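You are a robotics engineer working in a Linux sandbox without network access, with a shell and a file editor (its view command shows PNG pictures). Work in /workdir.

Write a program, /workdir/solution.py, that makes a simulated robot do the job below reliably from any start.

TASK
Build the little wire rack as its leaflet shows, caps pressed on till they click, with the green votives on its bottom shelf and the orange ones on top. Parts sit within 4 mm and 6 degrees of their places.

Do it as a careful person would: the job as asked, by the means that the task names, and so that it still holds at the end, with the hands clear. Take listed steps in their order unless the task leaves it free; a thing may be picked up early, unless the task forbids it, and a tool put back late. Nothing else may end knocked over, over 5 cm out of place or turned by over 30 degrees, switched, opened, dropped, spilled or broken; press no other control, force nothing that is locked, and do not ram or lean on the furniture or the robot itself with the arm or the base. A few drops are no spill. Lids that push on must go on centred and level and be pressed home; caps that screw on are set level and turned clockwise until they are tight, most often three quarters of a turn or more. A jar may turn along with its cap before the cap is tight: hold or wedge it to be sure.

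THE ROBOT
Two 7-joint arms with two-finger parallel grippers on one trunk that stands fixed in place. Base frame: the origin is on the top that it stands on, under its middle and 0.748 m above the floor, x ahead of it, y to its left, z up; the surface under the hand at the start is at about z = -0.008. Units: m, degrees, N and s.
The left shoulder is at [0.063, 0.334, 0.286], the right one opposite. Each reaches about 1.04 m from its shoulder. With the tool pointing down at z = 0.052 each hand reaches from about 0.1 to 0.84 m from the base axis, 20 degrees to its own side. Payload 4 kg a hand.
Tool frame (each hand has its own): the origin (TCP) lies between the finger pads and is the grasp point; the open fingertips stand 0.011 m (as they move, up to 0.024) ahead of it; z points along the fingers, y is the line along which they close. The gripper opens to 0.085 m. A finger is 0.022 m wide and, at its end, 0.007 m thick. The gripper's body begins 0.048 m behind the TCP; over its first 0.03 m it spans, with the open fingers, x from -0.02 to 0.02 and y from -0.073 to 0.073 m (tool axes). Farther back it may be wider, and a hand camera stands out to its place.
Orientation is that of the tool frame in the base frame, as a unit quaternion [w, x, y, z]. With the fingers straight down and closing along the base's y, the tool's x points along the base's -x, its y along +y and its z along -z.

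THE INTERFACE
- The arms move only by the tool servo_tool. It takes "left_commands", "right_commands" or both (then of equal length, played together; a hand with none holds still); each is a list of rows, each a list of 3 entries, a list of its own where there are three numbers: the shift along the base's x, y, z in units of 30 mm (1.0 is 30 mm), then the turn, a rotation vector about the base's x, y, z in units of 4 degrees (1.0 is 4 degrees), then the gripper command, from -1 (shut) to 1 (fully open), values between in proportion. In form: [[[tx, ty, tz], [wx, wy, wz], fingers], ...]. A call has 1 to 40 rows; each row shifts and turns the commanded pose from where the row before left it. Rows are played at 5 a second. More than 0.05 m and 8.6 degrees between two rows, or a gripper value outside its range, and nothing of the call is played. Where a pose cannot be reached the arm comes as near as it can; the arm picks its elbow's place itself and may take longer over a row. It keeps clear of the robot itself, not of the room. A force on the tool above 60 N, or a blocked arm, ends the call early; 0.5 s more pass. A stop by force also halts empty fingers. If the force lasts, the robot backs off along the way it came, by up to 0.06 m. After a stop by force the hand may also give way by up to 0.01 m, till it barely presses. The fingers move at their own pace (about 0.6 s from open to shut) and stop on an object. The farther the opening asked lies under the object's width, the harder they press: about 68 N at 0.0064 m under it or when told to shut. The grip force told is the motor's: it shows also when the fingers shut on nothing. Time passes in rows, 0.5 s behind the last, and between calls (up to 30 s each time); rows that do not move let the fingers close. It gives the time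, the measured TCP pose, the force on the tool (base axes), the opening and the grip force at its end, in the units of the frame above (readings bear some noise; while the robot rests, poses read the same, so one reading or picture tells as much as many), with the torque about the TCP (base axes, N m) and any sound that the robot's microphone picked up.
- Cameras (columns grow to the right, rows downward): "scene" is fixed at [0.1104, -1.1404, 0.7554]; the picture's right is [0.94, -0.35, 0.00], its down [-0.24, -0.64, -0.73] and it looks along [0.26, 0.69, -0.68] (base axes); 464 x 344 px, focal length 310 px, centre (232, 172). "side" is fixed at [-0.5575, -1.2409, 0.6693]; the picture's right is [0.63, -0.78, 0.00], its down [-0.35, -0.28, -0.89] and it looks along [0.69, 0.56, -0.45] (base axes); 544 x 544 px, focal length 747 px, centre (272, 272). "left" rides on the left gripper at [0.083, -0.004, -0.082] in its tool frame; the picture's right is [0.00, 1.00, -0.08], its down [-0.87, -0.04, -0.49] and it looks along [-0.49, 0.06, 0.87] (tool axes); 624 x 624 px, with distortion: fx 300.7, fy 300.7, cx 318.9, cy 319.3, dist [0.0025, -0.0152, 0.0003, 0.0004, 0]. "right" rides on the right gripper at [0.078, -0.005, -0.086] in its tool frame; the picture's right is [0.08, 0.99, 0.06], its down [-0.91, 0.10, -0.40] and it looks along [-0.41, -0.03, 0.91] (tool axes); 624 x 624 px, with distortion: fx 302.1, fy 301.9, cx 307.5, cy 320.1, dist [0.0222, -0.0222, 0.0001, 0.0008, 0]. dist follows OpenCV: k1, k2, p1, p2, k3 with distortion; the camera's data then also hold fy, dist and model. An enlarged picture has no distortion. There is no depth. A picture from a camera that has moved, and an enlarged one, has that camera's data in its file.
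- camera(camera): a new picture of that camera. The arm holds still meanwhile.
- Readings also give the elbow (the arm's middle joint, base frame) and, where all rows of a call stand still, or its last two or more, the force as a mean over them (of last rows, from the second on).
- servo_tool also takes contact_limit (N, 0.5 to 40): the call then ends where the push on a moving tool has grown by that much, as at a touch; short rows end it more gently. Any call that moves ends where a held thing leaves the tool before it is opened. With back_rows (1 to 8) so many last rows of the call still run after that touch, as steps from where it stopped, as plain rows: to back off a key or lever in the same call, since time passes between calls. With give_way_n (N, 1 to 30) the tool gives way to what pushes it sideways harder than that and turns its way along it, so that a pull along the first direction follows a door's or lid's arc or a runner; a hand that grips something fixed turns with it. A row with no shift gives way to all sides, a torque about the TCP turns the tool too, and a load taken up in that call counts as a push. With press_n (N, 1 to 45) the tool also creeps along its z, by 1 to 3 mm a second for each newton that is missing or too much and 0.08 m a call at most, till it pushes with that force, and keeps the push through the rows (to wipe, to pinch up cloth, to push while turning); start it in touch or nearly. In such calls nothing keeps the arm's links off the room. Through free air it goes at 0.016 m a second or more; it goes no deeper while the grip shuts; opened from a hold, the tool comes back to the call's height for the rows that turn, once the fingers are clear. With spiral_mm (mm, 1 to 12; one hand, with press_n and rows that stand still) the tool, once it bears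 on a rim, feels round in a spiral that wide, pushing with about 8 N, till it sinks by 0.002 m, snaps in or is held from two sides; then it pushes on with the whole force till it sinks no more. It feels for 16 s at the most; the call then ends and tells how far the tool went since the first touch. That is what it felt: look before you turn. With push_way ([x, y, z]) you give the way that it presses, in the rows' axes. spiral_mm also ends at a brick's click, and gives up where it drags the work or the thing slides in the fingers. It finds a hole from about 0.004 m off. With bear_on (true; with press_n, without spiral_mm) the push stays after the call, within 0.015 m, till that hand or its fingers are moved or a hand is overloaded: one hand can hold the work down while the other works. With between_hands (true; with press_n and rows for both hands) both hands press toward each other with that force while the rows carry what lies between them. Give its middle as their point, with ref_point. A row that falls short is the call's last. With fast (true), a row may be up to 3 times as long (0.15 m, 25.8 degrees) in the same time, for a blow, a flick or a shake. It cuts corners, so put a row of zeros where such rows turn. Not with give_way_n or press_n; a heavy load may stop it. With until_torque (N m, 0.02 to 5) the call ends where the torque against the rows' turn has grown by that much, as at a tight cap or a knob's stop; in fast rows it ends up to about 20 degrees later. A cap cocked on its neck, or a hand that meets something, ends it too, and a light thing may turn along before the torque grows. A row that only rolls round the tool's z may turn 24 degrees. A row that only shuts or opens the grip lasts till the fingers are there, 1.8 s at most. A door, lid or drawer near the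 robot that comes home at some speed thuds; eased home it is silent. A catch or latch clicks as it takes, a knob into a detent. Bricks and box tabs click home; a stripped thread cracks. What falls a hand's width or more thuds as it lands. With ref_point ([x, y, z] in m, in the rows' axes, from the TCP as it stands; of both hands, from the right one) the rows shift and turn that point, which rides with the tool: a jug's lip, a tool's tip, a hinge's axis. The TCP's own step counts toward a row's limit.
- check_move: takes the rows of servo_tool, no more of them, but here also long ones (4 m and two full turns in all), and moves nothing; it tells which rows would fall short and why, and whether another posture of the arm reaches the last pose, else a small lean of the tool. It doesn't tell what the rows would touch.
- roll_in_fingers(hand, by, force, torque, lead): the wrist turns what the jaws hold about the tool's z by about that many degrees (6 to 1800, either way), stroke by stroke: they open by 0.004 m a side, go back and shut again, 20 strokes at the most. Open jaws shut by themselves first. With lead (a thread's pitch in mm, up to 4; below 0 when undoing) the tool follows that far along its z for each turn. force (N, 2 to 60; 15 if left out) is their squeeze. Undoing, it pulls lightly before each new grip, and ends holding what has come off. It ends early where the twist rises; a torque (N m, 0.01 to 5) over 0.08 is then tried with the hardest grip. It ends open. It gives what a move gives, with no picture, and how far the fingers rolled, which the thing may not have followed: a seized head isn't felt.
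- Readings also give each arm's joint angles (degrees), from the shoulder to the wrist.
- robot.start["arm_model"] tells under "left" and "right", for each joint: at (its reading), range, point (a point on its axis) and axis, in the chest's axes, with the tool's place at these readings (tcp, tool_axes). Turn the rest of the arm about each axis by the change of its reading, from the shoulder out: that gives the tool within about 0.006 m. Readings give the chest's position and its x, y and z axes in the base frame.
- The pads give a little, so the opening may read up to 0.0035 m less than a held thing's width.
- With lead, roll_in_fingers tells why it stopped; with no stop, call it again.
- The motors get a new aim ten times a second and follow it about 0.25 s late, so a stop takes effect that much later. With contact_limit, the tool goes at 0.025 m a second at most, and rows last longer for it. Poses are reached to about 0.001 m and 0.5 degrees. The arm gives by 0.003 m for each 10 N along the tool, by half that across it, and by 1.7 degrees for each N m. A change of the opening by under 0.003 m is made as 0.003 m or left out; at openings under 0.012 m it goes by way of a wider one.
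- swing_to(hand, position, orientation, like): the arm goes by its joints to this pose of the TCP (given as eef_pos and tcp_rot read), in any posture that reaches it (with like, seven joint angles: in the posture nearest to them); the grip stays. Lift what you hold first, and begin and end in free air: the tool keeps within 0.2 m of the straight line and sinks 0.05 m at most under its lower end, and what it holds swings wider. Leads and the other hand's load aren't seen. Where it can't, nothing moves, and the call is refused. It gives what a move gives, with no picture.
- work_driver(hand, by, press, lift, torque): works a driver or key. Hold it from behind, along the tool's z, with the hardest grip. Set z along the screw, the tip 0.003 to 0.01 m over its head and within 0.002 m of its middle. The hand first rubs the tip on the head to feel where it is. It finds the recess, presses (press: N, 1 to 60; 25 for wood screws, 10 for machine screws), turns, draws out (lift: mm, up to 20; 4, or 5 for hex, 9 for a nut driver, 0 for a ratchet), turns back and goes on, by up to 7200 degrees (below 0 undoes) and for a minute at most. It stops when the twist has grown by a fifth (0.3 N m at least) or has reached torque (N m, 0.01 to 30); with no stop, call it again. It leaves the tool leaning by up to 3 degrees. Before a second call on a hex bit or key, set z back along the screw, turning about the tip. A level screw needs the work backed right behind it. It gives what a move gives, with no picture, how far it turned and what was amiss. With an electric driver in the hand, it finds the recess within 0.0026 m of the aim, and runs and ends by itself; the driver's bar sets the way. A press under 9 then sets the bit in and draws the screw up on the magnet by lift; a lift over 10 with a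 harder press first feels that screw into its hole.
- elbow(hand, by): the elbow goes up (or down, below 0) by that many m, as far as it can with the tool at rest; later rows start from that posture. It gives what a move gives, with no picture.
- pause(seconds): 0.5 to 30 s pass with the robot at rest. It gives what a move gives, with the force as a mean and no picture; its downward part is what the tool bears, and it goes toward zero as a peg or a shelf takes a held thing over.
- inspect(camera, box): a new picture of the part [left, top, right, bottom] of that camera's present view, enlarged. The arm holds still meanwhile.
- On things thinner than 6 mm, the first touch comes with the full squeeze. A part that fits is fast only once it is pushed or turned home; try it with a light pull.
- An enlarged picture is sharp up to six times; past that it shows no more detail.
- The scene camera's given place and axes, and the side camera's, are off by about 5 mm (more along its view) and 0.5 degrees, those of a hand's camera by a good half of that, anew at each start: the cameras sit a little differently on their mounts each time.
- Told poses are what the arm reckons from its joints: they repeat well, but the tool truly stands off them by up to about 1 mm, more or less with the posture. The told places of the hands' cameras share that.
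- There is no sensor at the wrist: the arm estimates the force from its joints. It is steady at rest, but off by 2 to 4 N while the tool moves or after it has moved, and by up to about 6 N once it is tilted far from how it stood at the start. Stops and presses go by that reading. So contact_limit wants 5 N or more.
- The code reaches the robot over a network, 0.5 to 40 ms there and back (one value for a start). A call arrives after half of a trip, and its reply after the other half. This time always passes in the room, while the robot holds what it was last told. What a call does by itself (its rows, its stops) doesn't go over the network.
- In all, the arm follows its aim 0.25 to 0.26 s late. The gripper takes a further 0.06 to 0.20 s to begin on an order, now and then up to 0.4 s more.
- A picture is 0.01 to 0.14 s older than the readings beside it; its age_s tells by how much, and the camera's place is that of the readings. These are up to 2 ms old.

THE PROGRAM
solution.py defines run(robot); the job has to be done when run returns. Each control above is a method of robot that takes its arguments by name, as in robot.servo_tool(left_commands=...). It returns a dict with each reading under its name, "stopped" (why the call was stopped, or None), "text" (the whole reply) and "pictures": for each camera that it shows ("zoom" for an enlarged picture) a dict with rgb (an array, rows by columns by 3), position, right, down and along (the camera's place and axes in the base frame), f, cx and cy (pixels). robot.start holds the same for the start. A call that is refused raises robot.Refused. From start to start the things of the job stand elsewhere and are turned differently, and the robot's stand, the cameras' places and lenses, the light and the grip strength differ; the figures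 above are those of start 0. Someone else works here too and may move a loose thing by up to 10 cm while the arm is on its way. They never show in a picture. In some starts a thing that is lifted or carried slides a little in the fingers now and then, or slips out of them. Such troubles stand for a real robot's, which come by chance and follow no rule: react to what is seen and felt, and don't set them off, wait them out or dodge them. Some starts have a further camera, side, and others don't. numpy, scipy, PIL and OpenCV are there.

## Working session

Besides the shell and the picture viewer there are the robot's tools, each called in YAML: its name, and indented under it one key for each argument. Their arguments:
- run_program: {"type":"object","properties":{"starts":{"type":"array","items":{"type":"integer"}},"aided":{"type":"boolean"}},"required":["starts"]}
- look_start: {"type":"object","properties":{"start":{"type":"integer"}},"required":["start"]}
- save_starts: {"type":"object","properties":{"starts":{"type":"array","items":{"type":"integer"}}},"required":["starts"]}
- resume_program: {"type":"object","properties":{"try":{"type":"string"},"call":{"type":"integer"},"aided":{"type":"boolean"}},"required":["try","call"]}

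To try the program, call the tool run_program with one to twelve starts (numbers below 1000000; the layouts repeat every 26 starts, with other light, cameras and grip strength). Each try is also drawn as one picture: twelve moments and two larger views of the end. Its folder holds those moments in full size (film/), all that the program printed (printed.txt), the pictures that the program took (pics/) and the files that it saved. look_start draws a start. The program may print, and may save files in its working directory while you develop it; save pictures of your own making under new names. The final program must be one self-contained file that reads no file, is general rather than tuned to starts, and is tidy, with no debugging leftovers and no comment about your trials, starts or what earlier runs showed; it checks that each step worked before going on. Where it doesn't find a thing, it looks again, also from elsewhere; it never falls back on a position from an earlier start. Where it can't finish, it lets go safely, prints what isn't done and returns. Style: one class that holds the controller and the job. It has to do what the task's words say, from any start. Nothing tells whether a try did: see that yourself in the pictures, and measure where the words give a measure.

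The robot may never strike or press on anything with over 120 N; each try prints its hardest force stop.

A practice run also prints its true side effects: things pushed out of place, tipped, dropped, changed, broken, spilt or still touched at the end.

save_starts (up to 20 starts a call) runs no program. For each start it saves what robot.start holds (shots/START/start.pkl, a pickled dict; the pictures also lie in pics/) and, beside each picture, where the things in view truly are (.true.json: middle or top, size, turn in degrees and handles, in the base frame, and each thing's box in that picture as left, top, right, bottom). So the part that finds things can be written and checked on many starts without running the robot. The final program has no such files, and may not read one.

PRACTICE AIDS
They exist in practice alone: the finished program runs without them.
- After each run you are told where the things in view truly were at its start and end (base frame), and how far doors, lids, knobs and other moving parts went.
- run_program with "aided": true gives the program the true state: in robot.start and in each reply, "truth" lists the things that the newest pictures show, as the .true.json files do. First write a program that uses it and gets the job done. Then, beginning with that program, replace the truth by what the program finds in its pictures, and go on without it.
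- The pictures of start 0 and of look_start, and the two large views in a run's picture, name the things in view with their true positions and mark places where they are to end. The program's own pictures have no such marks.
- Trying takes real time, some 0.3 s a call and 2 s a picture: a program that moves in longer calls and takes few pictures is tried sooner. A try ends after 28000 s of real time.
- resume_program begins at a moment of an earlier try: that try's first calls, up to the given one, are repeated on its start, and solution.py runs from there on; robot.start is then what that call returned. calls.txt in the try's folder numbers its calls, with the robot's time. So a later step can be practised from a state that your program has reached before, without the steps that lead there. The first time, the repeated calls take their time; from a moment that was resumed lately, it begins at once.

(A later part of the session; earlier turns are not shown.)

```bash
cd /workdir && sed -n 1,330p solution.py
```

```text
"""Build the little wire rack and stock it with its votives."""
import contextlib
import functools
import itertools
from types import SimpleNamespace as Record

import cv2
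import numpy as np
from scipy import ndimage
from scipy.optimize import least_squares
from scipy.spatial.transform import Rotation

MM = 0.001
DEG = np.pi / 180
X, Y, Z = np.eye(3)


# ---------------------------------------------------------------- geometry

def unit(v):
    v = np.asarray(v, float)
    return v / np.maximum(np.linalg.norm(v, axis=-1, keepdims=True), 1e-12)


def wrap(angle, period=2 * np.pi):
    return (angle + period / 2) % period - period / 2


def rot(vector):
    return cv2.Rodrigues(np.asarray(vector, float))[0]


def rotvec(matrix):
    return Rotation.from_matrix(matrix).as_rotvec()


def frame(position=(0, 0, 0), axes=np.eye(3)):
    pose = np.eye(4)
    pose[:3, :3], pose[:3, 3] = axes, position
    return pose


def upright(position, yaw=0.0):
    return frame(position, rot(yaw * Z))


def inverse(pose):
    return frame(-pose[:3, :3].T @ pose[:3, 3], pose[:3, :3].T)


def apply(pose, points):
    return np.asarray(points, float) @ pose[:3, :3].T + pose[:3, 3]


def shifted(pose, by):
    return frame(pose[:3, 3] + by, pose[:3, :3])


def yaw_of(pose):
    return np.arctan2(pose[1, 0], pose[0, 0])


def tilt_of(pose):
    return np.arccos(np.clip(pose[2, 2], -1, 1))


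def bearing(angle):
    return np.array([np.cos(angle), np.sin(angle), 0.0])


def apart(a, b):
    """Level distance between two points."""
    return np.linalg.norm((np.asarray(a) - b)[..., :2], axis=-1)


def amended(record, **changes):
    return Record(**{**vars(record), **changes})


def without(things, *unwanted):
    return [thing for thing in things if not any(thing is other for other in unwanted)]


# ---------------------------------------------------------------- outlines in pictures
# A view is an undistorted picture with its camera: rgb, pose, f, centre and a mask of what is hidden.
# A shape is a set of edge samples, made from level rings and from rods that show two outlines.

def make_shape(rings=(), rods=(), scale=1.0, spacing=3.0):
    """rings: (x, y, z, radius); rods: (end, end, radius), plain edges if the radius is 0; all in mm."""
    at, way, side = [], [], []
    for *middle, radius in rings:
        count = int(np.clip(18 * radius / spacing, 16, 48))
        angle = (np.arange(count) + 0.4) * 2 * np.pi / count
        out = np.c_[np.cos(angle), np.sin(angle), 0 * angle]
        at.append(middle + radius * out)
        way.append(np.cross(Z, out))
        side.append(0 * angle)
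    rods = [(np.array(a, float), np.array(b, float), radius) for a, b, radius in rods]
    for a, b, radius in rods:
        count = int(np.clip(np.linalg.norm(b - a) / spacing, 2, 48))
        for offset in {radius, -radius}:
            at.append(a + (np.arange(count)[:, None] + 0.5) / count * (b - a))
            way.append(np.tile(unit(b - a), (count, 1)))
            side.append(np.full(count, offset))
    k = scale * MM
    return Record(at=np.vstack(at) * k, way=np.vstack(way), side=np.concatenate(side) * k,
                  solids=[(a * k, b * k, radius * k) for a, b, radius in rods if radius > 1.8])


def project(view, points):
    local = (np.asarray(points) - view.pose[:3, 3]) @ view.pose[:3, :3]
    return local[..., :2] / np.maximum(local[..., 2:], 1e-3) * view.f + view.centre


def in_sight(view, pixels, border=3):
    rows, columns = view.hidden.shape
    u, v = np.round(pixels).astype(int).T
    inside = (u >= border) & (v >= border) & (u < columns - border) & (v < rows - border)
    return inside & (view.hidden[np.clip(v, 0, rows - 1), np.clip(u, 0, columns - 1)] == 0)


def behind(points, eye, solids):
    """Which points are hidden from the eye by one of the solid cylinders."""
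    ray, hidden = unit(eye - points), np.zeros(len(points), bool)
    for a, b, radius in solids:
        length, axis = np.linalg.norm(b - a), unit(b - a)
        height, climb = (points - a) @ axis, ray @ axis + 1e-9
        out, drift = points - a - np.outer(height, axis), ray - np.outer(climb, axis)
        speed, lead = (drift ** 2).sum(1) + 1e-12, (out * drift).sum(1)
        root = np.sqrt(np.maximum(lead ** 2 - speed * ((out ** 2).sum(1) - (radius - 0.1 * MM) ** 2), 0))
        ends = np.sort([-height / climb, (length - height) / climb], axis=0)
        enters = np.maximum(np.maximum((-lead - root) / speed, ends[0]), 0.2 * MM)
        hidden |= np.minimum((root - lead) / speed, ends[1]) > enters
    return hidden


def outline(shape, pose, view):
    """The visible edge samples: their places on the part, their pixels and their normals in the picture."""
    eye = apply(inverse(pose), view.pose[:3, 3])
    across = np.cross(shape.way, eye - shape.at)
    distance = np.linalg.norm(across, axis=1)
    points = shape.at + across * (shape.side / np.sqrt(np.maximum(distance ** 2 - shape.side ** 2, 1e-10)))[:, None]
    world = apply(pose, points)
    pixels = project(view, world)
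    tangent = project(view, world + 1e-4 * shape.way @ pose[:3, :3].T) - pixels
    keep = in_sight(view, pixels) & ~behind(points, eye, shape.solids) & (distance > 2 * abs(shape.side))
    return points[keep], pixels[keep], unit(tangent[keep, ::-1] * (-1, 1))


def tone_of(rgb):
    """The smoothed logarithm of the colours, in which edges count the same in light and shade."""
    return cv2.GaussianBlur(cv2.LUT(rgb, np.log(np.arange(16, 272, dtype=np.float32))), (0, 0), 0.8)


def crop(view, low, high, shrink=1):
    """A window of the view, made ready for finding edges."""
    left, top = np.maximum(np.floor(low), 0).astype(int)
    right, bottom = np.minimum(np.ceil(high), view.hidden.shape[::-1]).astype(int)
    size = (right - left) // shrink, (bottom - top) // shrink
    if min(size) < 8:
        return None
    window = np.s_[top:top + size[1] * shrink, left:left + size[0] * shrink]
    return Record(pose=view.pose, f=view.f / shrink, centre=(view.centre + 0.5 - (left, top)) / shrink - 0.5,
                  hidden=view.hidden[window][::shrink, ::shrink],
                  tone=tone_of(cv2.resize(view.rgb[window], size, interpolation=cv2.INTER_AREA)))


def edge_field(tone, floor=None):
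    """Each pixel's edge direction as a doubled angle; its length saturates for clear edges."""
    gx, gy = cv2.Sobel(tone, -1, 1, 0, scale=0.125), cv2.Sobel(tone, -1, 0, 1, scale=0.125)
    xx, yy, xy = (cv2.transform(product, np.ones((1, 3))) for product in (gx * gx, gy * gy, gx * gy))
    if floor is None:
        floor = float(np.clip(3 * np.sqrt(np.percentile((xx + yy)[::3, ::3], 35)), 0.012, 0.04))
    total = xx + yy + floor ** 2
    return cv2.merge([(xx - yy) / total, 2 * xy / total])


def doubled(normals):
    return np.c_[normals[:, 0] ** 2 - normals[:, 1] ** 2, 2 * normals[:, 0] * normals[:, 1]].astype(np.float32)


def sample(image, pixels):
    pixels = np.asarray(pixels, np.float32)
    return cv2.remap(image, pixels[..., 0], pixels[..., 1], cv2.INTER_LINEAR, borderMode=cv2.BORDER_REPLICATE)


def nearest_edges(window, pixels, normals, span):
    """For each sample, the distance along its normal to the likeliest edge, and how clear that edge is."""
    steps = np.arange(-np.ceil(2.5 * span) - 1.5, np.ceil(2.5 * span) + 2, 0.5)
    line = pixels[:, None] + steps[:, None] * normals[:, None]
    along = (normals[:, ::-1] * (1, -1))[:, None]
    profile = sum(sample(window.tone, line + k * along) for k in (-1.5, 0, 1.5)) / 3
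    slope = np.linalg.norm(profile[:, 2:] - profile[:, :-2], axis=2)
    before, peak, after = slope[:, :-2], slope[:, 1:-1], slope[:, 2:]
    clear = (peak > before) * (peak >= after) * peak ** 2 / (peak ** 2 + 0.035 ** 2)
    best = np.arange(len(pixels)), (clear * np.exp(-0.5 * (steps[2:-2] / span) ** 2)).argmax(1)
    fine = 0.25 * (before - after)[best] / np.minimum((before - 2 * peak + after)[best], -1e-9)
    return steps[2:-2][best[1]] + np.clip(fine, -0.5, 0.5), clear[best]


def nudged(pose, step, pivot):
    """The pose after a shift and a turn along the axes of the pivot, a frame on the part."""
    return pose @ pivot @ frame(step[:3], rot(step[3:])) @ inverse(pivot)


def fit_edges(shape, pose, windows, slack, spans=(3, 2, 1.2), pivot=np.eye(4)):
    """Move the pose till the outline lies on edges. slack: the shifts and turns to expect."""
    slack, moved = np.asarray(slack, float), np.zeros(6)
    for span in spans:
        slopes, gaps, weights = [], [], []
        for window in windows:
            points, pixels, normals = outline(shape, pose, window)
            if len(points) == 0:
                continue
            gap, clear = nearest_edges(window, pixels, normals, span)
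            depth = (apply(pose, points) - window.pose[:3, 3]) @ window.pose[:3, 2]
            pull = np.c_[normals * window.f, -((pixels - window.centre) * normals).sum(1)] / depth[:, None]
            pull = pull @ window.pose[:3, :3].T @ (pose @ pivot)[:3, :3]
            slopes.append(np.c_[pull, np.cross(apply(inverse(pivot), points), pull)] * slack)
            gaps.append(gap)
            weights.append(clear)
        if not gaps:
            break
        slope, gap, clear = np.vstack(slopes), np.concatenate(gaps), np.concatenate(weights)
        step = np.zeros(6)
        for _ in range(5):
            weight = clear / (1 + ((gap - slope @ step) / (0.5 * span)) ** 2)
            step = np.linalg.solve(slope.T @ (slope * weight[:, None]) + np.eye(6), slope.T @ (weight * gap) - moved)
        moved += step
        pose = nudged(pose, step * slack, pivot)
    return pose


def edge_match(shape, pose, windows):
    """How well the outline lies on edges of its own direction: about 0 by chance, 1 at best."""
    total, count = 0.0, 0
    for window in windows:
        _, pixels, normals = outline(shape, pose, window)
        if len(pixels):
            total += float((sample(window.field, pixels[None])[0] * doubled(normals)).sum())
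            count += len(pixels)
    return total / max(count, 0.3 * len(shape.at))


def window_on(view, shape, pose, reach, grain=0.1 * MM):
    """The window that holds the shape wherever it is within reach; None if too little of it is in view."""
    _, pixels, _ = outline(shape, pose, view)
    if len(pixels) < 12:
        return None
    per_metre = view.f / ((apply(pose, shape.at.mean(0)) - view.pose[:3, 3]) @ view.pose[:3, 2])
    margin = reach * per_metre + 12
    window = crop(view, pixels.min(0) - margin, pixels.max(0) + margin, max(1, int(grain * per_metre + 0.5)))
    if window:
        window.field, window.per_metre = edge_field(window.tone), per_metre * window.f / view.f
    return window


def best_shifts(window, shape, pose, reach, count=3):
    """Slide the outline over the window; gives the best poses, each with its match."""
    points, pixels, normals = outline(shape, pose, window)
    if len(points) < 12:
        return []
    span = int(reach * window.per_metre) + 1
    planes = [np.pad(plane, span) for plane in cv2.split(window.field)]
    votes = np.zeros((2 * span + 1,) * 2, np.float32)
    for (u, v), weights in zip(np.round(pixels).astype(int), doubled(normals)):
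        for plane, weight in zip(planes, weights):
            votes += weight * plane[v:v + 2 * span + 1, u:u + 2 * span + 1]
    found = []
    for _ in range(count):
        _, top, _, spot = cv2.minMaxLoc(votes)
        shift = window.pose[:3, :2] @ (np.array(spot) - span) / window.per_metre
        found.append((top / max(len(points), 0.3 * len(shape.at)), shifted(pose, shift)))
        cv2.circle(votes, spot, 4, -1e3, -1)
    return [item for item in found if item[0] >= 0.8 * found[0][0]]


def sight(view, mark, pose, reach, turn=(0, 0, 0)):
    """Find a mark near where the part's pose puts it. The line of sight is exact, the distance along it is not."""
    shape, pose = mark.shape, pose @ frame(mark.offset)
    coarse = window_on(view, shape, pose, reach, max(0.25 * MM, reach / 50))
    best = None
    for _, guess in best_shifts(coarse, shape, pose, reach) if coarse else []:
        slack = (*[15 * MM] * 3, *turn)
        guess = fit_edges(shape, guess, [coarse], slack, (2, 1.2))
        fine = window_on(view, shape, guess, MM) if coarse.f < view.f else coarse
        if fine is None:
            continue
        if fine is not coarse:
            guess = fit_edges(shape, guess, [fine], slack, (2, 1.2))
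        match = edge_match(shape, guess, [fine])
        if best is None or match > best.match:
            best = Record(pose=guess, point=guess[:3, 3], eye=view.pose[:3, 3], offset=mark.offset, match=match)
    return best


def miss(sighting, point):
    """How far the point lies off the line of sight, as a vector."""
    way, gap = unit(sighting.point - sighting.eye), point - sighting.point
    return gap - (gap @ way) * way


def at_height(eye, point, height):
    """The point moved along its line of sight to that height."""
    return eye + (point - eye) * (height - eye[2]) / (point - eye)[2]


def meeting(a, b):
    """The point where two lines of sight come nearest to each other, and their distance there."""
    rays = np.c_[a.point - a.eye, b.point - b.eye]
    points = np.c_[a.eye, b.eye] + rays * np.linalg.lstsq(rays * (1, -1), b.eye - a.eye, rcond=None)[0]
    return points.mean(1), np.linalg.norm(np.diff(points))


def settle(pose, sightings, slack, pivot=np.eye(4), noise=0.15 * MM):
    """The pose near the given one that explains the sightings of the part's marks."""
    def misfit(step):
        placed, terms = nudged(pose, step * slack, pivot), [step]
        for seen in sightings:
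            point, ray = apply(placed, seen.offset), seen.point - seen.eye
            terms += [miss(seen, point) / noise, [(point - seen.point) @ ray / (0.012 * ray @ ray)]]
        return np.concatenate(terms)

    step = least_squares(misfit, np.zeros(6), loss="soft_l1", f_scale=2.0, xtol=1e-4).x
    return nudged(pose, step * slack, pivot)


def agrees(sighting, pose, within):
    """Whether the sighting fits the part's pose, in its direction and in its apparent size."""
    point, ray = apply(pose, sighting.offset), sighting.point - sighting.eye
```

View /workdir/runs/035_start123/film.png

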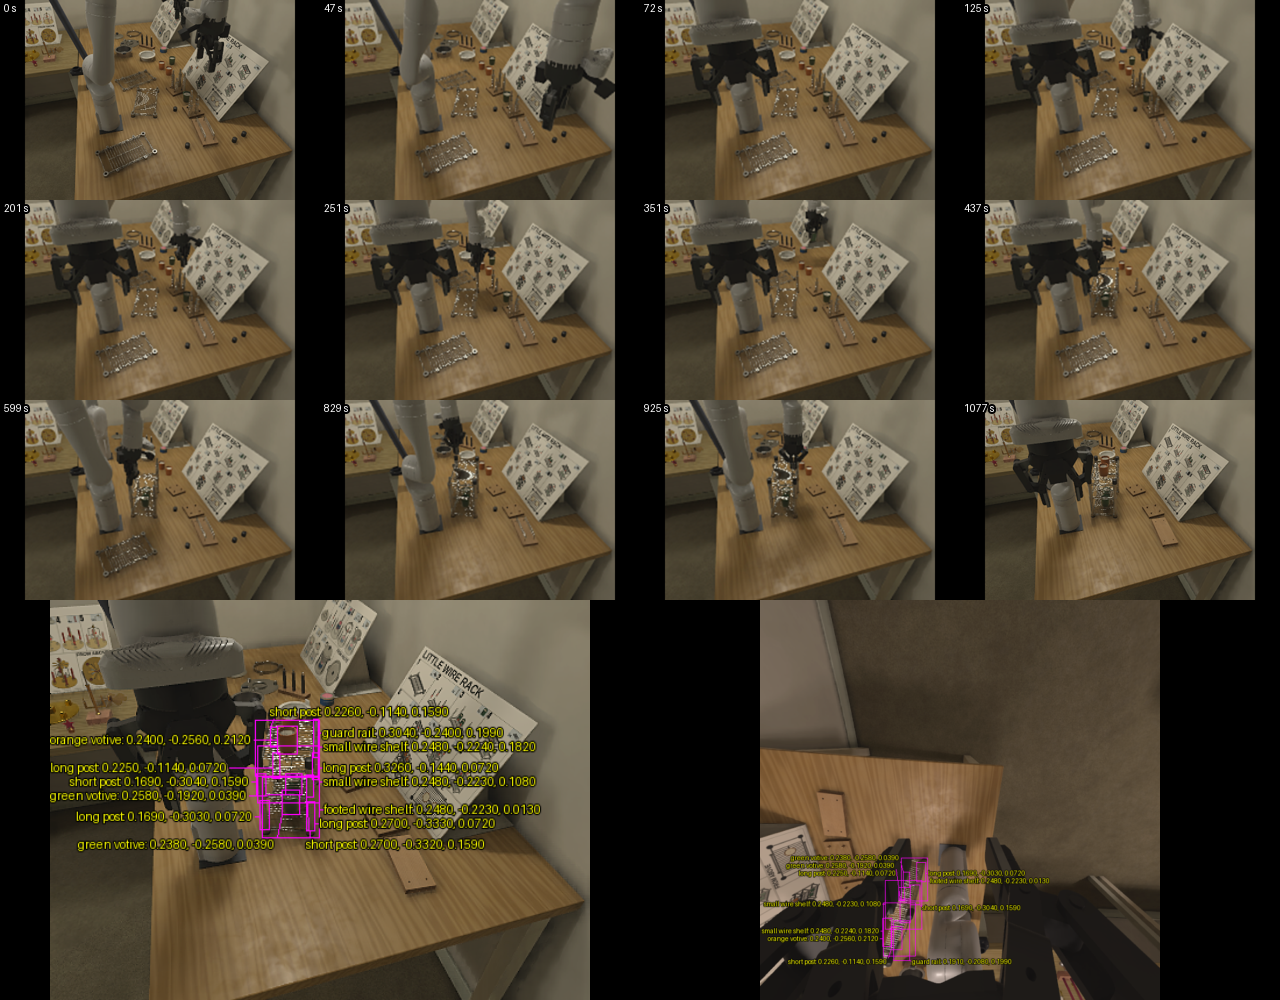

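```bash
cd /workdir && sed -n 1330,1700p solution.py
```

```text
        self.note(robot.start)
        for hand in self.hands:
            picture = robot.start["pictures"][hand.name]
            hand.lens = picture["rgb"], picture["f"], (picture["cx"], picture["cy"])
            hand.mount = hand.told_mount = inverse(hand.tool) @ self.camera_pose(picture)
        self.table, self.scale, self.kit, self.steps = -0.005, None, None, None
        self.at_first = Record(views=[], middles=[], edges=[])
        self.rack, self.loose, self.fitted, self.unclicked = None, [], [], 0
        self.fixtures, self.holders, self.phantoms = trunk_blocks(), [], []

    # ------------------------------------------------------------ moving

    def note(self, reply):
        for hand in self.hands:
            if hand.name + "_eef_pos" in reply:
                axes = Rotation.from_quat(np.roll(reply[hand.name + "_tcp_rot"], -1)).as_matrix()
                hand.tool = frame(reply[hand.name + "_eef_pos"], axes)
                hand.force, hand.width = np.array(reply[hand.name + "_ft_force"]), reply[hand.name + "_gripper_width"]
        self.clicked |= any(sound in str(reply.get("heard")) for sound in ("snap", "click"))

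    def call(self, control, **arguments):
        reply = getattr(self.robot, control)(**arguments)
        self.note(reply)
        for hand in self.hands:
            if hand.load:
                hand.load.pose = hand.tool @ hand.hold
                if hand.width < hand.opening + MM:
                    name, hand.load = hand.load.kind.name, None
                    raise Setback(f"a {name} slipped out of the fingers")
        return reply

    def move(self, hand, *poses, step=0.03, rest=2, **limits):
        """Go straight through the poses; tells whether that went without a stop."""
        fingers, rows = min(hand.opening / 0.0425 - 1, 1.0), []
        for last, pose in zip((hand.tool, *poses), poses):
            shift, turn = (pose - last)[:3, 3], rotvec(pose[:3, :3] @ last[:3, :3].T) / DEG
            count = int(max(np.linalg.norm(shift) / step, np.linalg.norm(turn) / 4)) + 1
            rows += [[(shift / count / 0.03).tolist(), (turn / count / 4).tolist(), fingers]] * count
        rows += [[[0, 0, 0], [0, 0, 0], fingers]] * rest
        return not any(self.call("servo_tool", **{hand.name + "_commands": rows[first:first + 40]}, **limits)["stopped"]
                       for first in range(0, len(rows), 40))

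    def touch_down(self, hand, height):
        """Sink gently, to that height at most; tells whether the hand met something."""
        return not self.move(hand, shifted(hand.tool, (height - hand.tool[2, 3]) * Z), step=1.2 * MM, contact_limit=6)

    def set_fingers(self, hand, opening):
        if opening != hand.opening:
            hand.opening = opening
            self.move(hand, rest=3)

    def swing(self, hand, tool):
        """Go by the joints, or row by row where that is refused; tells whether that went without a stop."""
        angles = posture(hand, tool) / DEG * (hand.side, 1, 1, 1, -hand.side, 1, -hand.side)
        quaternion = np.roll(Rotation.from_matrix(tool[:3, :3]).as_quat(), 1)
        try:
            return not self.call("swing_to", hand=hand.name, position=tool[:3, 3].tolist(),
                                 orientation=quaternion.tolist(), like=angles.tolist())["stopped"]
        except self.robot.Refused:
            return self.move(hand, *sweep(hand, hand.tool, tool))

    def other(self, hand):
        return self.hands[hand is self.hands[0]]

    def obstacles(self, *ignored):
        return self.fixtures + self.holders + blocks_of(*without(self.loose + self.fitted, *ignored))

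    def fly(self, hand, goal):
        other = self.other(hand)
        balls = hand_balls(hand.width, hand.load and hand.load.kind, hand.hold)
        way = route(hand, hand.tool, goal, balls, self.obstacles(hand.load) + arm_blocks(other, other.tool), self.table)
        if way is None:
            raise Setback(f"the {hand.name} arm has no clear way")
        up, swings, down = way
        hand.parked = False
        if not (self.move(hand, *up, step=0.045, rest=0) and all(self.swing(hand, pose) for pose in swings)
                and self.move(hand, *down) and np.linalg.norm((hand.tool - goal)[:3, 3]) < 0.01):
            raise Setback(f"the {hand.name} arm was stopped on its way")

    @staticmethod
    def lookout(hand, degrees, radius, height, tilt=0.0):
        position = hand.shoulder * (1, 1, 0) + radius * bearing(degrees * DEG) + height * Z
        return frame(position, pointing(degrees * DEG, tilt))

    def parking(self, hand):
        return self.lookout(hand, PARKED[hand.name], 0.34, 0.42)

    def park(self, hand):
        if not hand.parked:
            self.fly(hand, self.parking(hand))
            hand.parked = True

    def travel(self, hand, goal):
        self.park(self.other(hand))
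        self.fly(hand, goal)

    # ------------------------------------------------------------ looking

    @staticmethod
    def camera_pose(picture):
        left, _, right = np.linalg.svd(np.array([picture["right"], picture["down"], picture["along"]]).T)
        return frame(picture["position"], left @ right)

    def picture(self, hand, box):
        picture = self.call("inspect", camera=hand.name, box=[int(edge) for edge in box])["pictures"]["zoom"]
        hand.tool = self.camera_pose(picture) @ inverse(hand.told_mount)
        return make_view(hand, picture["rgb"], picture["f"], (picture["cx"] - 0.5, picture["cy"] - 0.5))

    def zoom(self, hand, shape, pose, margin):
        """An enlarged view of the shape; None if too little of it is in sight."""
        wide = make_view(hand, *hand.lens)
        points, pixels, _ = outline(shape, pose, wide)
        if len(points) < max(12, 0.2 * len(shape.at)):
            return None
        low, high, size = pixels.min(0), pixels.max(0), len(wide.hidden)
        depth = np.median(apply(inverse(wide.pose) @ pose, points)[:, 2])
        half = int(np.clip(max(high - low) / 2 + margin * wide.f / depth + 6, size / 12, size / 2))
        middle = np.clip((low + high) // 2, half, size - half)
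        return self.picture(hand, [*(middle - half), *(middle + half)])

    def calibrate(self, hand):
        """Find how the camera sits on the hand, from its view of the open finger pads."""
        wide, views = make_view(hand, *hand.lens), []
        for pad in apply(hand.tool, np.array([(3, 45, -5), (3, -45, -5)]) * MM):
            half = int(0.03 * wide.f / apply(inverse(wide.pose), pad)[2])
            middle = np.clip(project(wide, pad).astype(int), half, len(wide.hidden) - half)
            views.append(self.picture(hand, [*(middle - half), *(middle + half)]))
            views[-1].pose, views[-1].hidden[:] = hand.told_mount, 0
        tool = find_tool(views)
        if tool is not None:
            hand.mount = inverse(tool) @ hand.told_mount

    def scan(self, around=None):
        """Sharp views of the table, or only around a point; each time from somewhat different places."""
        views, turn = [], (0, 11, -11)[self.scans % 3]
        self.scans += 1
        stops = [(hand, self.lookout(hand, degrees + turn, 0.31 + 0.19 * far, 0.34, -5 * DEG * far))
                 for hand in self.hands for degrees, far in ROUNDS[hand.name]]
        if around is not None:
            nearest = np.argsort([apart(apply(tool, 0.08 * X), around) for _, tool in stops])[:4]
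            stops = [stops[index] for index in sorted(nearest)]
        for hand, tool in stops:
            with contextlib.suppress(Setback):
                self.travel(hand, tool)
                if hand.mount is hand.told_mount and hand.width > 0.084:
                    self.calibrate(hand)
                views.append(stitched([self.picture(hand, (u, v, u + 224, v + 224))
                                       for v in (0, 200) for u in (0, 200, 400)]))
        return views

    def size_up(self, views):
        """Learn the kit's scale, the table's height and where the leaflets and the wall behind them stand."""
        rough = gauge(views, TABLE, self.table)
        fine = rough is not None and regauge(spot(views, make_kit(rough[0])["shelf"], TABLE, rough[1], [])[:2])
        if fine:
            self.scale, self.table = rough[0] * fine[0], fine[1]
            self.kit, self.steps = make_kit(self.scale), make_steps(self.scale)
            boards = leaflets(views, TABLE, self.table)
            walls = [upright(board.pose[:3, 3], yaw_of(board.pose)) @ frame(0.28 * Y) for board in boards[:1]]
            self.fixtures += boards + [block(wall, -1, 1, (1.5, 0.2)) for wall in walls]

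    def missing(self, name):
        return COUNTS[name] - sum(part.kind.name == name for part in self.loose + self.fitted)

    def note_holder(self, views, part):
        """The blocks that posts and rails wait on stay in the way after these have left them."""
        k, rests = self.scale * MM, part.kind.rests
        if not rests or abs(part.pose[2, 3] - self.table - rests) > 3 * MM:
            return
        if part.kind.name == "rail":
            self.holders.append(block(part.pose @ frame(20 * k * Y), -rests, LEG * k, (81 * k, 36 * k)))
            return
        if clearance(part.pose[None, :3, 3], self.holders) > 4 * MM:
            self.holders.append(holder_of(views, part, self.scale) or block(part.pose, -rests, 0, rounding=0.02))
        self.holders.append(block(part.pose, 0, STUD * k, rounding=5 * MM))

    def candidates(self, views, kind, around):
        """What may be the missing parts of a kind: standing as at the start or, once work has begun, anyhow."""
        area, known = area_around(around), self.loose + self.fitted
        found = spot(views, kind, area, self.table, known)
        if not self.rack or sum(margin(part) > 0.15 for part in found) >= self.missing(kind.name):
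            return found
        step = next(step for step in self.steps if len(step.done) < len(step.places))
        deck, top = (self.rack.pose @ step.places[0])[2, 3], area_around(self.rack.pose[:3, 3], 0.14)
        for where, level in (area, self.table + BLOCK * self.scale * MM * (not kind.rests)), (top, deck):
            found += spot(views, amended(kind, waiting=kind.marks), where, level - kind.rests, known)
        for where, level in ((area, self.table), (top, deck)) if kind.fallen else ():
            found += seek(views, kind.fallen, where, level, (90, 180) if around is None else range(15, 181, 15))
        return found

    def credible(self, part, last):
        """Weigh a candidate by where the lost part was last and by earlier tries; tells whether it can be that part."""
        middle = middle_of(part)
        part.match -= 0.05 * sum(apart(part.pose[:3, 3], point) < 0.008 for point in self.phantoms)
        if last is not None and apart(middle, last[:3, 3]) < 0.04 and part.pose[:3, 2] @ last[:3, 2] > 0.7:
            part.match += 0.08 * (not part.kind.waiting)
        return clearance(middle[None], self.fixtures) > -5 * MM and (part.kind.waiting or margin(part) > 0)

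    def foreign(self, part):
        """Whether the candidate is some other thing, which stood apart from the kit before the work began."""
        first = self.at_first
        return first.edges and beyond(first.edges, middle_of(part)) > 0.04 and trace_of(part, first.views) > 0.25

    def survey(self, last=None):
        """Find the parts whose places are unknown: first around a lost part's last pose, then all over the table."""
        near = None if last is None else last[:3, 3]
        for around, needed in (near, 0.04), (None, 0), (near, -0.04), (None, -0.08):
            views = self.scan(around)
            if not self.kit:
                self.size_up(views)
                self.at_first.views = [halved(view) for view in views]
            for names in LOOK_ALIKES if self.kit else ():
                found = [part for name in filter(self.missing, names)
                         for part in self.candidates(views, self.kit[name], around) if self.credible(part, last)]
                for part in likeliest(found, self.loose + self.fitted):
                    if self.missing(part.kind.name) and margin(part) > needed and not self.foreign(part):
                        self.loose.append(part)
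                        self.note_holder(views, part)
            del views
            if not any(map(self.missing, COUNTS)):
                return

    def find_again(self, lost):
        """Seek a part anew, along with those that stood in one holder with it."""
        self.loose = [part for part in without(self.loose, lost)
                      if not (part.kind.rests and lost.kind.rests and apart(part.pose[:3, 3], lost.pose[:3, 3]) < 0.1)]
        self.survey(lost.pose)

    def measure(self, hand, marks, pose, reach, slack, needed=1):
        """Sight the marks of a thing near the pose; gives its true pose, or None if too few of them show."""
        sightings = []
        for mark in marks:
            view = self.zoom(hand, mark.shape, pose @ frame(mark.offset), reach)
            seen = view and sight(view, mark, pose, reach, slack[3:] * (len(marks) == 1))
            if seen and seen.match > 0.35:
                sightings.append(seen)
        return consensus(pose, sightings, slack, needed)

    def feel(self, hand):
        """Measure how the part sits in the fingers; tells whether it could be seen."""
        kind, pose = hand.load.kind, hand.tool @ hand.hold
        shots = [(view, mark) for mark in kind.held
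                 if (view := self.zoom(hand, mark.shape, pose @ frame(mark.offset), 14 * MM))]
        held = held_pose(shots, kind, hand.tool @ hand.hold, hand.tool)
        if held is not None:
            hand.hold = inverse(hand.tool) @ held
        return held is not None

    def look_from_above(self, pose, middle, hands, turn=90):
        """Bring a camera over a point of a thing, to look at it across its length; gives the camera's hand."""
        options, blocks = [], self.obstacles()
        for hand in hands:
            balls = hand_balls(hand.width)
            for half, more, tilt in itertools.product((0, 180), range(-66, 90, 22), (0, 15, -15, 30, -30)):
                yaw = yaw_of(pose) + (turn + half + more) * DEG
                tool = frame(apply(pose, middle), pointing(yaw, tilt * DEG)) @ frame((-0.03, 0, -0.15))
                cost = strain(hand, tool) + abs(tilt) / 15 + max(abs(more) - 22, 0) / 8 + 0.3 * hand.parked
                for higher in (0, 0.05, 0.1, 0.15) if cost < np.inf else ():
                    station = raised(hand, tool, tool[2, 3] + higher)
                    if room(hand, station, balls, blocks + column_blocks(self.other(hand)), 0.03) >= 0.03:
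                        options.append((cost + 20 * higher + 0.1 * abs(wrap(yaw - yaw_of(hand.tool))), hand, station))
                        break
        if not options:
            raise Setback("no camera can be brought over the work")
        _, hand, tool = min(options, key=lambda option: option[0])
        self.travel(hand, tool)
        return hand

    def set_rack(self, pose):
        for part in self.fitted:
            part.pose = pose @ part.place

    def find_rack(self, step):
        """Measure where the rack stands, at the level that the step works on."""
        covers = blocks_of(*(amended(part, pose=part.place) for part in step.done))
        marks = [mark for mark in step.marks if clearance(mark.offset[None], covers) > MM]
        marks += [Record(shape=mark.shape, offset=apply(part.place, mark.offset))
                  for part in step.done for mark in part.kind.marks]
        middle = np.mean([mark.offset for mark in step.marks], axis=0)
        slack = STANDING * (1, 1, 6 if len(self.fitted) == 1 else 1, 1, 1, 1)
        for turn in 90, 55, 125:
            hand = self.look_from_above(self.rack.pose, middle, self.hands, turn)
            pose = self.measure(hand, marks, self.rack.pose, 10 * MM, slack, needed=3)
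            if pose is not None:
                self.set_rack(pose)
                return
            around = self.rack.pose[:3, 3]
            deck = max(part.place[2, 3] + part.kind.rings[0] for part in self.fitted if "shelf" in part.kind.name)
            kind = amended(self.rack.kind, waiting=marks, rings=(deck, self.rack.kind.rings[1]))
            for found in spot(self.scan(around), kind, area_around(around), self.table, self.loose)[:1]:
                if found.match > 0.35:
                    yaw = yaw_of(self.rack.pose)
                    self.set_rack(upright(found.pose[:3, 3], yaw + wrap(yaw_of(found.pose) - yaw, np.pi)))
        raise Setback("the rack is not to be found")

    # ------------------------------------------------------------ planning

    def choose(self, parts, place, coming=(), gone=()):
        """The part, the hand, the grip and the part's turns that make the move to the place easiest."""
        kind, best = parts[0].kind, Record(cost=np.inf)
        leaving = parts if len(parts) == 1 else []
        outs = [way_out(part, self.obstacles(part, *gone) + list(coming)) for part in parts]
        for hand in sorted(self.hands, key=lambda hand: hand.parked):
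            others = [*column_blocks(self.other(hand)), *coming]
            sites = [Record(part=part, pose=part.pose, out=out, blocks=self.obstacles(part, *gone) + others)
                     for part, out in zip(parts, outs)]
            goal = Record(pose=self.rack.pose @ place, out=np.zeros(3), blocks=self.obstacles(*leaving, *gone) + others)
            for grip in sorted(kind.grips, key=lambda grip: grip.cost):
                cost = grip.cost + 0.5 * hand.parked
                if not (cost < best.cost and all(handy_turns(kind, grip, site.pose) for site in (goal, sites[0]))
                        and takes(kind, grip)):
                    continue
                starts = stations(hand, kind, grip, sites, self.table, best.cost - cost)
                ends = starts and stations(hand, kind, grip, [goal], self.table, best.cost - cost)
                plans = [Record(cost=cost + start.cost + end.cost + 0.1 * abs(start.wrist - end.wrist), hand=hand,
                                part=start.site.part, out=start.site.out, grip=grip, spin=start.turn,
                                place=place @ end.turn) for end in ends for start in starts]
                for plan in sorted(plans, key=lambda plan: plan.cost)[:3]:
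                    if plan.cost < best.cost and self.passable(plan, gone):
                        best = plan
        return best

    def first_plan(self, parts, places):
        return next((plan for place in places if (plan := self.choose(parts, place)).cost < np.inf), None)

    def passable(self, plan, gone):
        """Whether the laden arm has a way from the part to the place, past the other arm where that parks."""
        start, end = plan.part.pose @ plan.spin @ plan.grip.pose, self.rack.pose @ plan.place @ plan.grip.pose
        other, laden = self.other(plan.hand), hand_balls(plan.grip.width, plan.part.kind, inverse(plan.grip.pose))
        blocks = self.obstacles(plan.part, *gone) + arm_blocks(other, self.parking(other))
        return bool(route(plan.hand, shifted(start, LIFT * Z + plan.out), hovering(end), laden, blocks, self.table))

    def free_places(self):
        """A few places on the table, in the rack's frame, that lie among the kit's parts and have the most room."""
        blocks = self.obstacles() + [solid for hand in self.hands for solid in column_blocks(hand)]
        middle, rated, points = np.mean([solid.pose[:3, 3] for solid in self.holders], axis=0), [], []
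        for x, y in itertools.product(np.arange(-0.36, 0.37, 0.02), repeat=2):
            point = np.array([middle[0] + x, middle[1] + y, self.table])
            if beyond(self.at_first.middles, point) < 0:
                space = min(clearance(point[None] + 0.01 * Z, blocks, enough=0.08),
                            apart(point, self.rack.pose[:3, 3]) - 0.13,
                            *(apart(point, hand.shoulder) - 0.2 for hand in self.hands))
                if space > 0.035:
                    rated.append((space - 0.1 * np.hypot(x, y), point))
        for _, point in sorted(rated, key=lambda item: -item[0]):
            if all(apart(point, other) > 0.07 for other in points):
                points.append(point)
        return [inverse(self.rack.pose) @ frame(point) for point in points[:6]]

    # ------------------------------------------------------------ handling a part

    def locate(self, hand, part, marks, needed=1):
        slack = part.kind.slack * (1, 1, 4 if needed > 1 else 1, 1, 1, 1)
        pose = self.measure(hand, marks, part.pose, 8 * MM, slack, needed)
        if pose is None:
            self.phantoms.append(part.pose[:3, 3])
            raise Setback(f"a {part.kind.name} is not where it should be")
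        return pose

    def look_at(self, hand, part, marks, turn=90):
        self.look_from_above(part.pose, part.kind.whole.at.mean(0), [hand], turn)
        return self.locate(hand, part, marks, min(len(marks), 3))

    def approach(self, hand, part, station):
        """Bring the hand before the part, and measure from close by where that stands."""
        kind = part.kind
        if kind.waiting and len(kind.spins) == 2:
            part.pose = self.look_at(hand, part, kind.waiting)
        self.travel(hand, backed(part.pose @ station))
        if kind.waiting:
            pose = self.locate(hand, part, kind.held or kind.waiting)
```

```bash
cd /workdir && sed -n 1700,1991p solution.py
```

```text
            pose = self.locate(hand, part, kind.held or kind.waiting)
            if len(kind.spins) > 2:
                part.pose = pose
            elif apart((pose @ station)[:3, 3], (part.pose @ station)[:3, 3]) > 2.5 * MM:
                raise Setback(f"a {kind.name} has moved")

    def grasp(self, hand, kind, grip, tool):
        """Slide the open fingers over the part and shut them. A grip that fails is less likely to be chosen again."""
        hand.grip, hand.opening = grip, grip.opening
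        self.move(hand, backed(tool, 0.04), step=0.008)
        self.move(hand, tool, step=0.004, contact_limit=10)
        if np.linalg.norm((hand.tool - tool)[:3, 3]) < 2.5 * MM:
            self.set_fingers(hand, grip.width - 5 * MM if kind.name == "votive" else 0.0)
            if max(grip.width - 4 * MM, MM) < hand.width < grip.widest:
                return
        for other in kind.grips:
            other.cost += 2 * (other.point == grip.point)
        raise Setback(f"the fingers got no hold on a {kind.name}")

    def pick(self, plan):
        hand, part, station = plan.hand, plan.part, plan.spin @ plan.grip.pose
        self.approach(hand, part, station)
        self.grasp(hand, part.kind, plan.grip, part.pose @ station)
        hand.load, hand.hold = part, inverse(hand.tool) @ part.pose @ plan.spin
        hand.hold[1, 3] = inverse(plan.grip.pose)[1, 3]
        plan.origin = inverse(self.rack.pose) @ part.pose @ plan.spin
        self.move(hand, shifted(hand.tool, LIFT * Z), shifted(hand.tool, LIFT * Z + plan.out), step=0.006, rest=0)

    def press(self, hand, force, done):
        """Push down a little harder each time, without drifting sideways, till done() or the force is reached."""
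        start, pushed = hand.tool[:3, 3], np.zeros(3)
        while not done() and hand.force[2] < force and pushed[2] > -0.035:
            shift = 0.7 * (start - hand.tool[:3, 3]) * (1, 1, 0) - 1.5 * MM * Z
            pushed += shift
            if not self.move(hand, shifted(hand.tool, shift), rest=1):
                return
        sunk = (start - hand.tool[:3, 3]) * Z
        if pushed.any():
            self.move(hand, shifted(hand.tool, -pushed - sunk), step=3 * MM)

    def seat(self, hand, tool, step):
        """Lower the held part till it bears, feeling round if it catches; tells whether the tool got to the pose."""
        def proud():
            return (hand.tool - tool)[2, 3]

        self.move(hand, shifted(tool, (step.depth + 0.04) * Z), step=0.008)
        for gap in step.leeway + 0.008, step.leeway:
            if not self.move(hand, shifted(tool, (step.depth + gap) * Z), step=0.004, contact_limit=8):
                return False
        free, lowest = hand.force[2], tool[2, 3] - step.leeway - 3 * MM
        bears = self.touch_down(hand, lowest)
        if step.depth and proud() > 3 * MM:
            self.move(hand, rest=5, press_n=10, spiral_mm=3, push_way=[0, 0, -1])
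            bears = proud() > -3 * MM and self.touch_down(hand, lowest)
        if bears and proud() < step.depth - 3 * MM:
            self.press(hand, free + 15, lambda: proud() < 1.5 * MM)
        return bears and abs(proud() + 0.7 * MM) < step.leeway

    def sound(self, hand, step, place):
        """Measure how high a rail sits in the fingers, by standing it on the deck beside its sockets.

        If it has ridden up so far that the fingertips would meet the shelf, take it anew while it stands there.
        """
        stand = self.rack.pose @ shifted(place, (5 * MM, -0.3 * place[1, 3], step.depth))
        tool = stand @ inverse(hand.hold)
        tool[2, 3] = (stand @ hand.grip.pose)[2, 3]
        for _ in range(3):
            self.move(hand, shifted(tool, 0.035 * Z), step=0.008)
            if not self.touch_down(hand, tool[2, 3] - 0.022):
                return
            ridden = (tool - hand.tool)[2, 3]
            hand.hold = inverse(shifted(tool, -ridden * Z)) @ stand
            if ridden < 3.5 * MM:
                return
            rail, hand.load = hand.load, None
            self.set_fingers(hand, hand.grip.opening)
            self.move(hand, shifted(hand.tool, ridden * Z), step=0.003)
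            self.set_fingers(hand, 0.0)
            hand.load, hand.hold = rail, inverse(tool) @ stand

    def aim(self, hand, step, place):
        """Measure where the rack stands from just over the place, by a pin or socket that is to take the held part."""
        footprint, ahead = blocks_of(Record(kind=hand.load.kind, pose=place)), apply(hand.tool, 0.08 * X)
        seats = [mark for mark in step.marks if clearance(mark.offset[None], footprint) < MM]
        for mark in sorted(seats, key=lambda mark: apart(apply(self.rack.pose, mark.offset), ahead))[:2]:
            pose = self.measure(hand, [mark], self.rack.pose, 6 * MM, STANDING * (1, 1, 0, 0, 0, 0))
            if pose is not None:
                self.set_rack(pose)
                return

    def put(self, hand, step, place):
        """Bring the held part to the place and seat it. If it can't be seen in the fingers, try to either side too."""
        kind = hand.load.kind
        distance = 0.1 if kind.name == "shelf" else 0.065
        for aside in 0, 5 * MM, -5 * MM:
            self.travel(hand, hovering(self.rack.pose @ place @ inverse(hand.hold), distance))
            seen = self.feel(hand)
            self.aim(hand, step, place)
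            if kind.name == "rail":
                self.sound(hand, step, place)
            tool = self.rack.pose @ place @ inverse(hand.hold) @ frame((not seen) * aside * X)
            if self.seat(hand, tool, step):
                return
            self.move(hand, shifted(hand.tool, ((tool - hand.tool)[2, 3] + step.depth + 0.015) * Z), step=0.006)
        raise Setback(f"a {kind.name} would not go into its place")

    def release(self, hand):
        hand.load = None
        if hand.grip:
            opening, hand.grip = hand.grip.opening, None
            self.set_fingers(hand, max(opening, hand.width + 3 * MM))
            self.move(hand, backed(hand.tool, 0.02), backed(hand.tool), step=0.008)

    def put_back(self, plan):
        """Set the held part down where it came from, else on a free place, else straight below the hand."""
        hand, holder = plan.hand, amended(SET_DOWN, depth=STUD * MM if plan.part.kind.rests else 0.0)
        for step, place in (holder, plan.origin), *((SET_DOWN, place) for place in self.free_places()):
            with contextlib.suppress(*self.troubles):
                if hand.load:
                    self.travel(hand, hovering(self.rack.pose @ place @ inverse(hand.hold)))
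                    self.seat(hand, self.rack.pose @ place @ inverse(hand.hold), step)
                return
        self.touch_down(hand, self.table)

    def click(self, hand, cap):
        """Press a cap home with the shut fingertips; tells whether it clicked."""
        axes = hand.tool[:3, :3]
        tips = (-9 * MM * np.sign(round(axes[2, 0], 1)), 0, fingertip(0))
        tool = frame(apply(cap.pose, CAP * self.scale * MM * Z) - axes @ tips, axes)
        self.set_fingers(hand, 0.0)
        for force in 46, 52, 52:
            self.move(hand, shifted(tool, 0.012 * Z), step=0.008)
            self.move(hand, shifted(tool, 0.006 * Z))
            force += hand.force[2]
            if self.touch_down(hand, tool[2, 3] - 6 * MM):
                self.press(hand, force, lambda: self.clicked)
            self.move(hand, shifted(hand.tool, 0.01 * Z), backed(tool, 0.045), step=0.008)
            if self.clicked:
                break
        return self.clicked

    def check(self, hand, part):
        """See that the part sits in its place; in doubt, look again from elsewhere."""
        marks = part.kind.marks
        for turn in (0, 90, 45) if len(part.kind.spins) > 2 else (90, 45):
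            with contextlib.suppress(Setback):
                pose = self.look_at(hand, part, marks, turn) if turn else self.locate(hand, part, marks)
                if sits(part.kind, pose, part.pose):
                    return
        raise Setback(f"a {part.kind.name} is off its place")

    def carry(self, plan, step=SET_DOWN):
        """Take the part to the place, and check that it sits there; tells whether it does."""
        hand, part = plan.hand, plan.part
        try:
            self.pick(plan)
            self.clicked = False
            self.put(hand, step, plan.place)
            self.release(hand)
            part.place, part.pose = plan.place, self.rack.pose @ plan.place
            snaps = part.kind.name == "cap" and step is not SET_DOWN
            if snaps and (self.clicked or self.click(hand, part)):
                return True
            if part.kind.waiting:
                self.check(hand, part)
                self.unclicked += snaps
                return True
        except self.troubles as trouble:
            print(f"Setback: {trouble}; looking again.")
            if hand.load:
                self.put_back(plan)
            self.release(hand)
        self.find_again(part)
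        return False

    def beds(self, part, places):
        """Ways to lay a fallen part on the places such that one more move can stand it up."""
        for place, yaw in itertools.product(places, (90, 270, 0, 180)):
            bed = place @ resting(part.kind, np.zeros(3), rot(yaw * DEG * Z) @ rot(90 * DEG * X))
            if self.choose([amended(part, pose=self.rack.pose @ bed)], place, gone=[part]).cost < np.inf:
                yield bed

    def righting(self, part):
        """The move that stands a fallen part on a free place; failing that, lays it there more handily or as it is."""
        places = self.free_places()
        as_it_is = resting(part.kind, np.zeros(3), (inverse(self.rack.pose) @ part.pose)[:3, :3])
        elsewhere = [place @ as_it_is for place in places
                     if apart((self.rack.pose @ place)[:3, 3], part.pose[:3, 3]) > 0.1]
        for lean in 0.22, 0.6:
            part.kind = amended(part.kind, lean=lean)
            if plan := self.first_plan([part], itertools.chain(places, self.beds(part, places[:2]), elsewhere[:2])):
                return plan
        return None

    # ------------------------------------------------------------ the steps

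    def waiting_for(self, step):
        return [part for part in self.loose if part.kind.name == step.name and part.kind.waiting
                and (not step.colour or (part.redness > 0.2) == (step.colour == "orange"))]

    def cost_later(self, part, place, steps):
        """How hard it will be to bring the part to the place once these steps are done."""
        coming = [Record(kind=self.kit[step.name], pose=self.rack.pose @ seat)
                  for step in steps for seat in step.places]
        gone = [other for step in steps for other in self.waiting_for(step)]
        return min(self.choose([part], place, blocks_of(*coming), gone).cost, 100)

    def clear_site(self):
        """Move aside the caps and votives that the rising rack would shut in."""
        for step in self.steps[5], self.steps[7]:
            for _ in range(len(step.places) + 1):
                shut_in = [part for part in self.waiting_for(step)
                           if apart(part.pose[:3, 3], self.rack.pose[:3, 3]) < 0.25
                           and self.cost_later(part, frame(0.24 * Z), self.steps[:5]) > 4]
                plan = shut_in and self.first_plan(shut_in, self.free_places())
                if not plan:
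                    break
                self.carry(plan)

    def plan_for(self, step, place):
        """The easiest move, or None. Of the two shelves, the one goes first that the rack would hem in more."""
        parts = self.waiting_for(step)
        if step is self.steps[2]:
            plans = filter(None, (self.first_plan([part], [place]) for part in parts))
            return min(plans, default=None,
                       key=lambda plan: plan.cost - self.cost_later(plan.part, self.steps[4].places[0], self.steps[:4]))
        on_rack = [part for part in parts if (abs((inverse(self.rack.pose) @ part.pose)[:2, 3]) < (0.135, 0.085)).all()]
        return self.first_plan(on_rack[:1] or parts, [place]) if parts else None

    def fit(self, step, place):
        """Get a part into this place of the rack. Where no move will do, take a fresh look at all the loose parts."""
        fresh_looks = 2
        for attempt in range(14):
            fallen = next((part for part in self.loose if not part.kind.waiting), None)
            if fallen and (plan := self.righting(fallen)):
                self.carry(plan)
                continue
            if attempt or not step.done:
                self.find_rack(step)
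            if plan := self.plan_for(step, place):
                if self.carry(plan, step):
                    return plan.part
            elif fresh_looks:
                fresh_looks, self.loose = fresh_looks - 1, []
                self.survey()
            else:
                raise Setback(f"no {step.name} is to be seen where a hand can take it")
        raise Setback(f"a {step.name} could not be fitted")

    def prepare(self):
        for hand in self.hands:
            self.move(hand, *climb(hand, hand.tool, 0.42))
        self.survey()
        if self.missing("footed shelf"):
            raise Setback("the footed shelf is not to be seen")
        self.at_first.middles = [middle_of(part) for part in self.loose]
        if not any(map(self.missing, COUNTS)):
            self.at_first.edges = [point for part in self.loose for mark in part.kind.waiting
                                   for point in apply(part.pose, mark.offset + mark.shape.at[::4])]
        self.rack = next(part for part in self.loose if part.kind.name == "footed shelf")
        self.rack.place, self.loose, self.fitted = np.eye(4), without(self.loose, self.rack), [self.rack]
        self.clear_site()

    def assemble(self):
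        for step in self.steps:
            for place in step.places[len(step.done):]:
                part = self.fit(step, place)
                self.loose = without(self.loose, part)
                self.fitted.append(part)
                step.done.append(part)

    def left_undone(self):
        undone = [f"{len(step.places) - len(step.done)} x {' '.join(filter(None, (step.colour, step.name)))} not fitted"
                  for step in self.steps or make_steps(1.0) if len(step.done) < len(step.places)]
        return undone + ([f"{self.unclicked} x cap not heard to click"] if self.unclicked else [])

    def build(self):
        try:
            self.prepare()
            self.assemble()
        except self.troubles as trouble:
            print(f"Stopped: {trouble}.")
        for hand in self.hands:
            with contextlib.suppress(*self.troubles):
                self.release(hand)
                self.park(hand)
        undone = self.left_undone()
        print(f"Not done: {', '.join(undone)}." if undone else "The rack is built and stocked.")


def run(robot):
    RackBuilder(robot).build()
```

```bash
cd /workdir && cp solution.py final_v7.py && rm -rf src_v7 && cp -r src src_v7 && md5sum solution.py && cat ends.py && grep -c -i "snap\|click" runs/035_start123/calls.txt; ls runs/035_start123; head -5 runs/035_start123/calls.txt; df -h /workdir | tail -1
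```

```text
ab401062cc645bf94067e8e6d2e239c9  solution.py
import glob,sys,cv2,numpy as np
ims=[]
for d in sorted(glob.glob(f'runs/{sys.argv[1]}*')):
    im=cv2.imread(sorted(glob.glob(d+'/film/*.png'))[-1])[20:380,130:530];im=np.clip(im*(120/np.median(im.max(2))),0,255).astype(np.uint8)
    cv2.putText(im,d.split('start')[1],(5,25),0,.8,(0,255,255),2);ims.append(im)
ims+=[ims[0]*0]*(-len(ims)%4);cv2.imwrite('v/a.png',np.vstack([np.hstack(ims[i:i+4]) for i in range(0,len(ims),4)]))
0
calls.txt
film
film.png
pics
printed.txt
solution.py
1 1.8 s servo_tool
2 3.5 s servo_tool
3 4.2 s servo_tool
4 15.7 s swing_to
5 19.7 s swing_to
/dev/vda        252G   25G   57G  31% /
```

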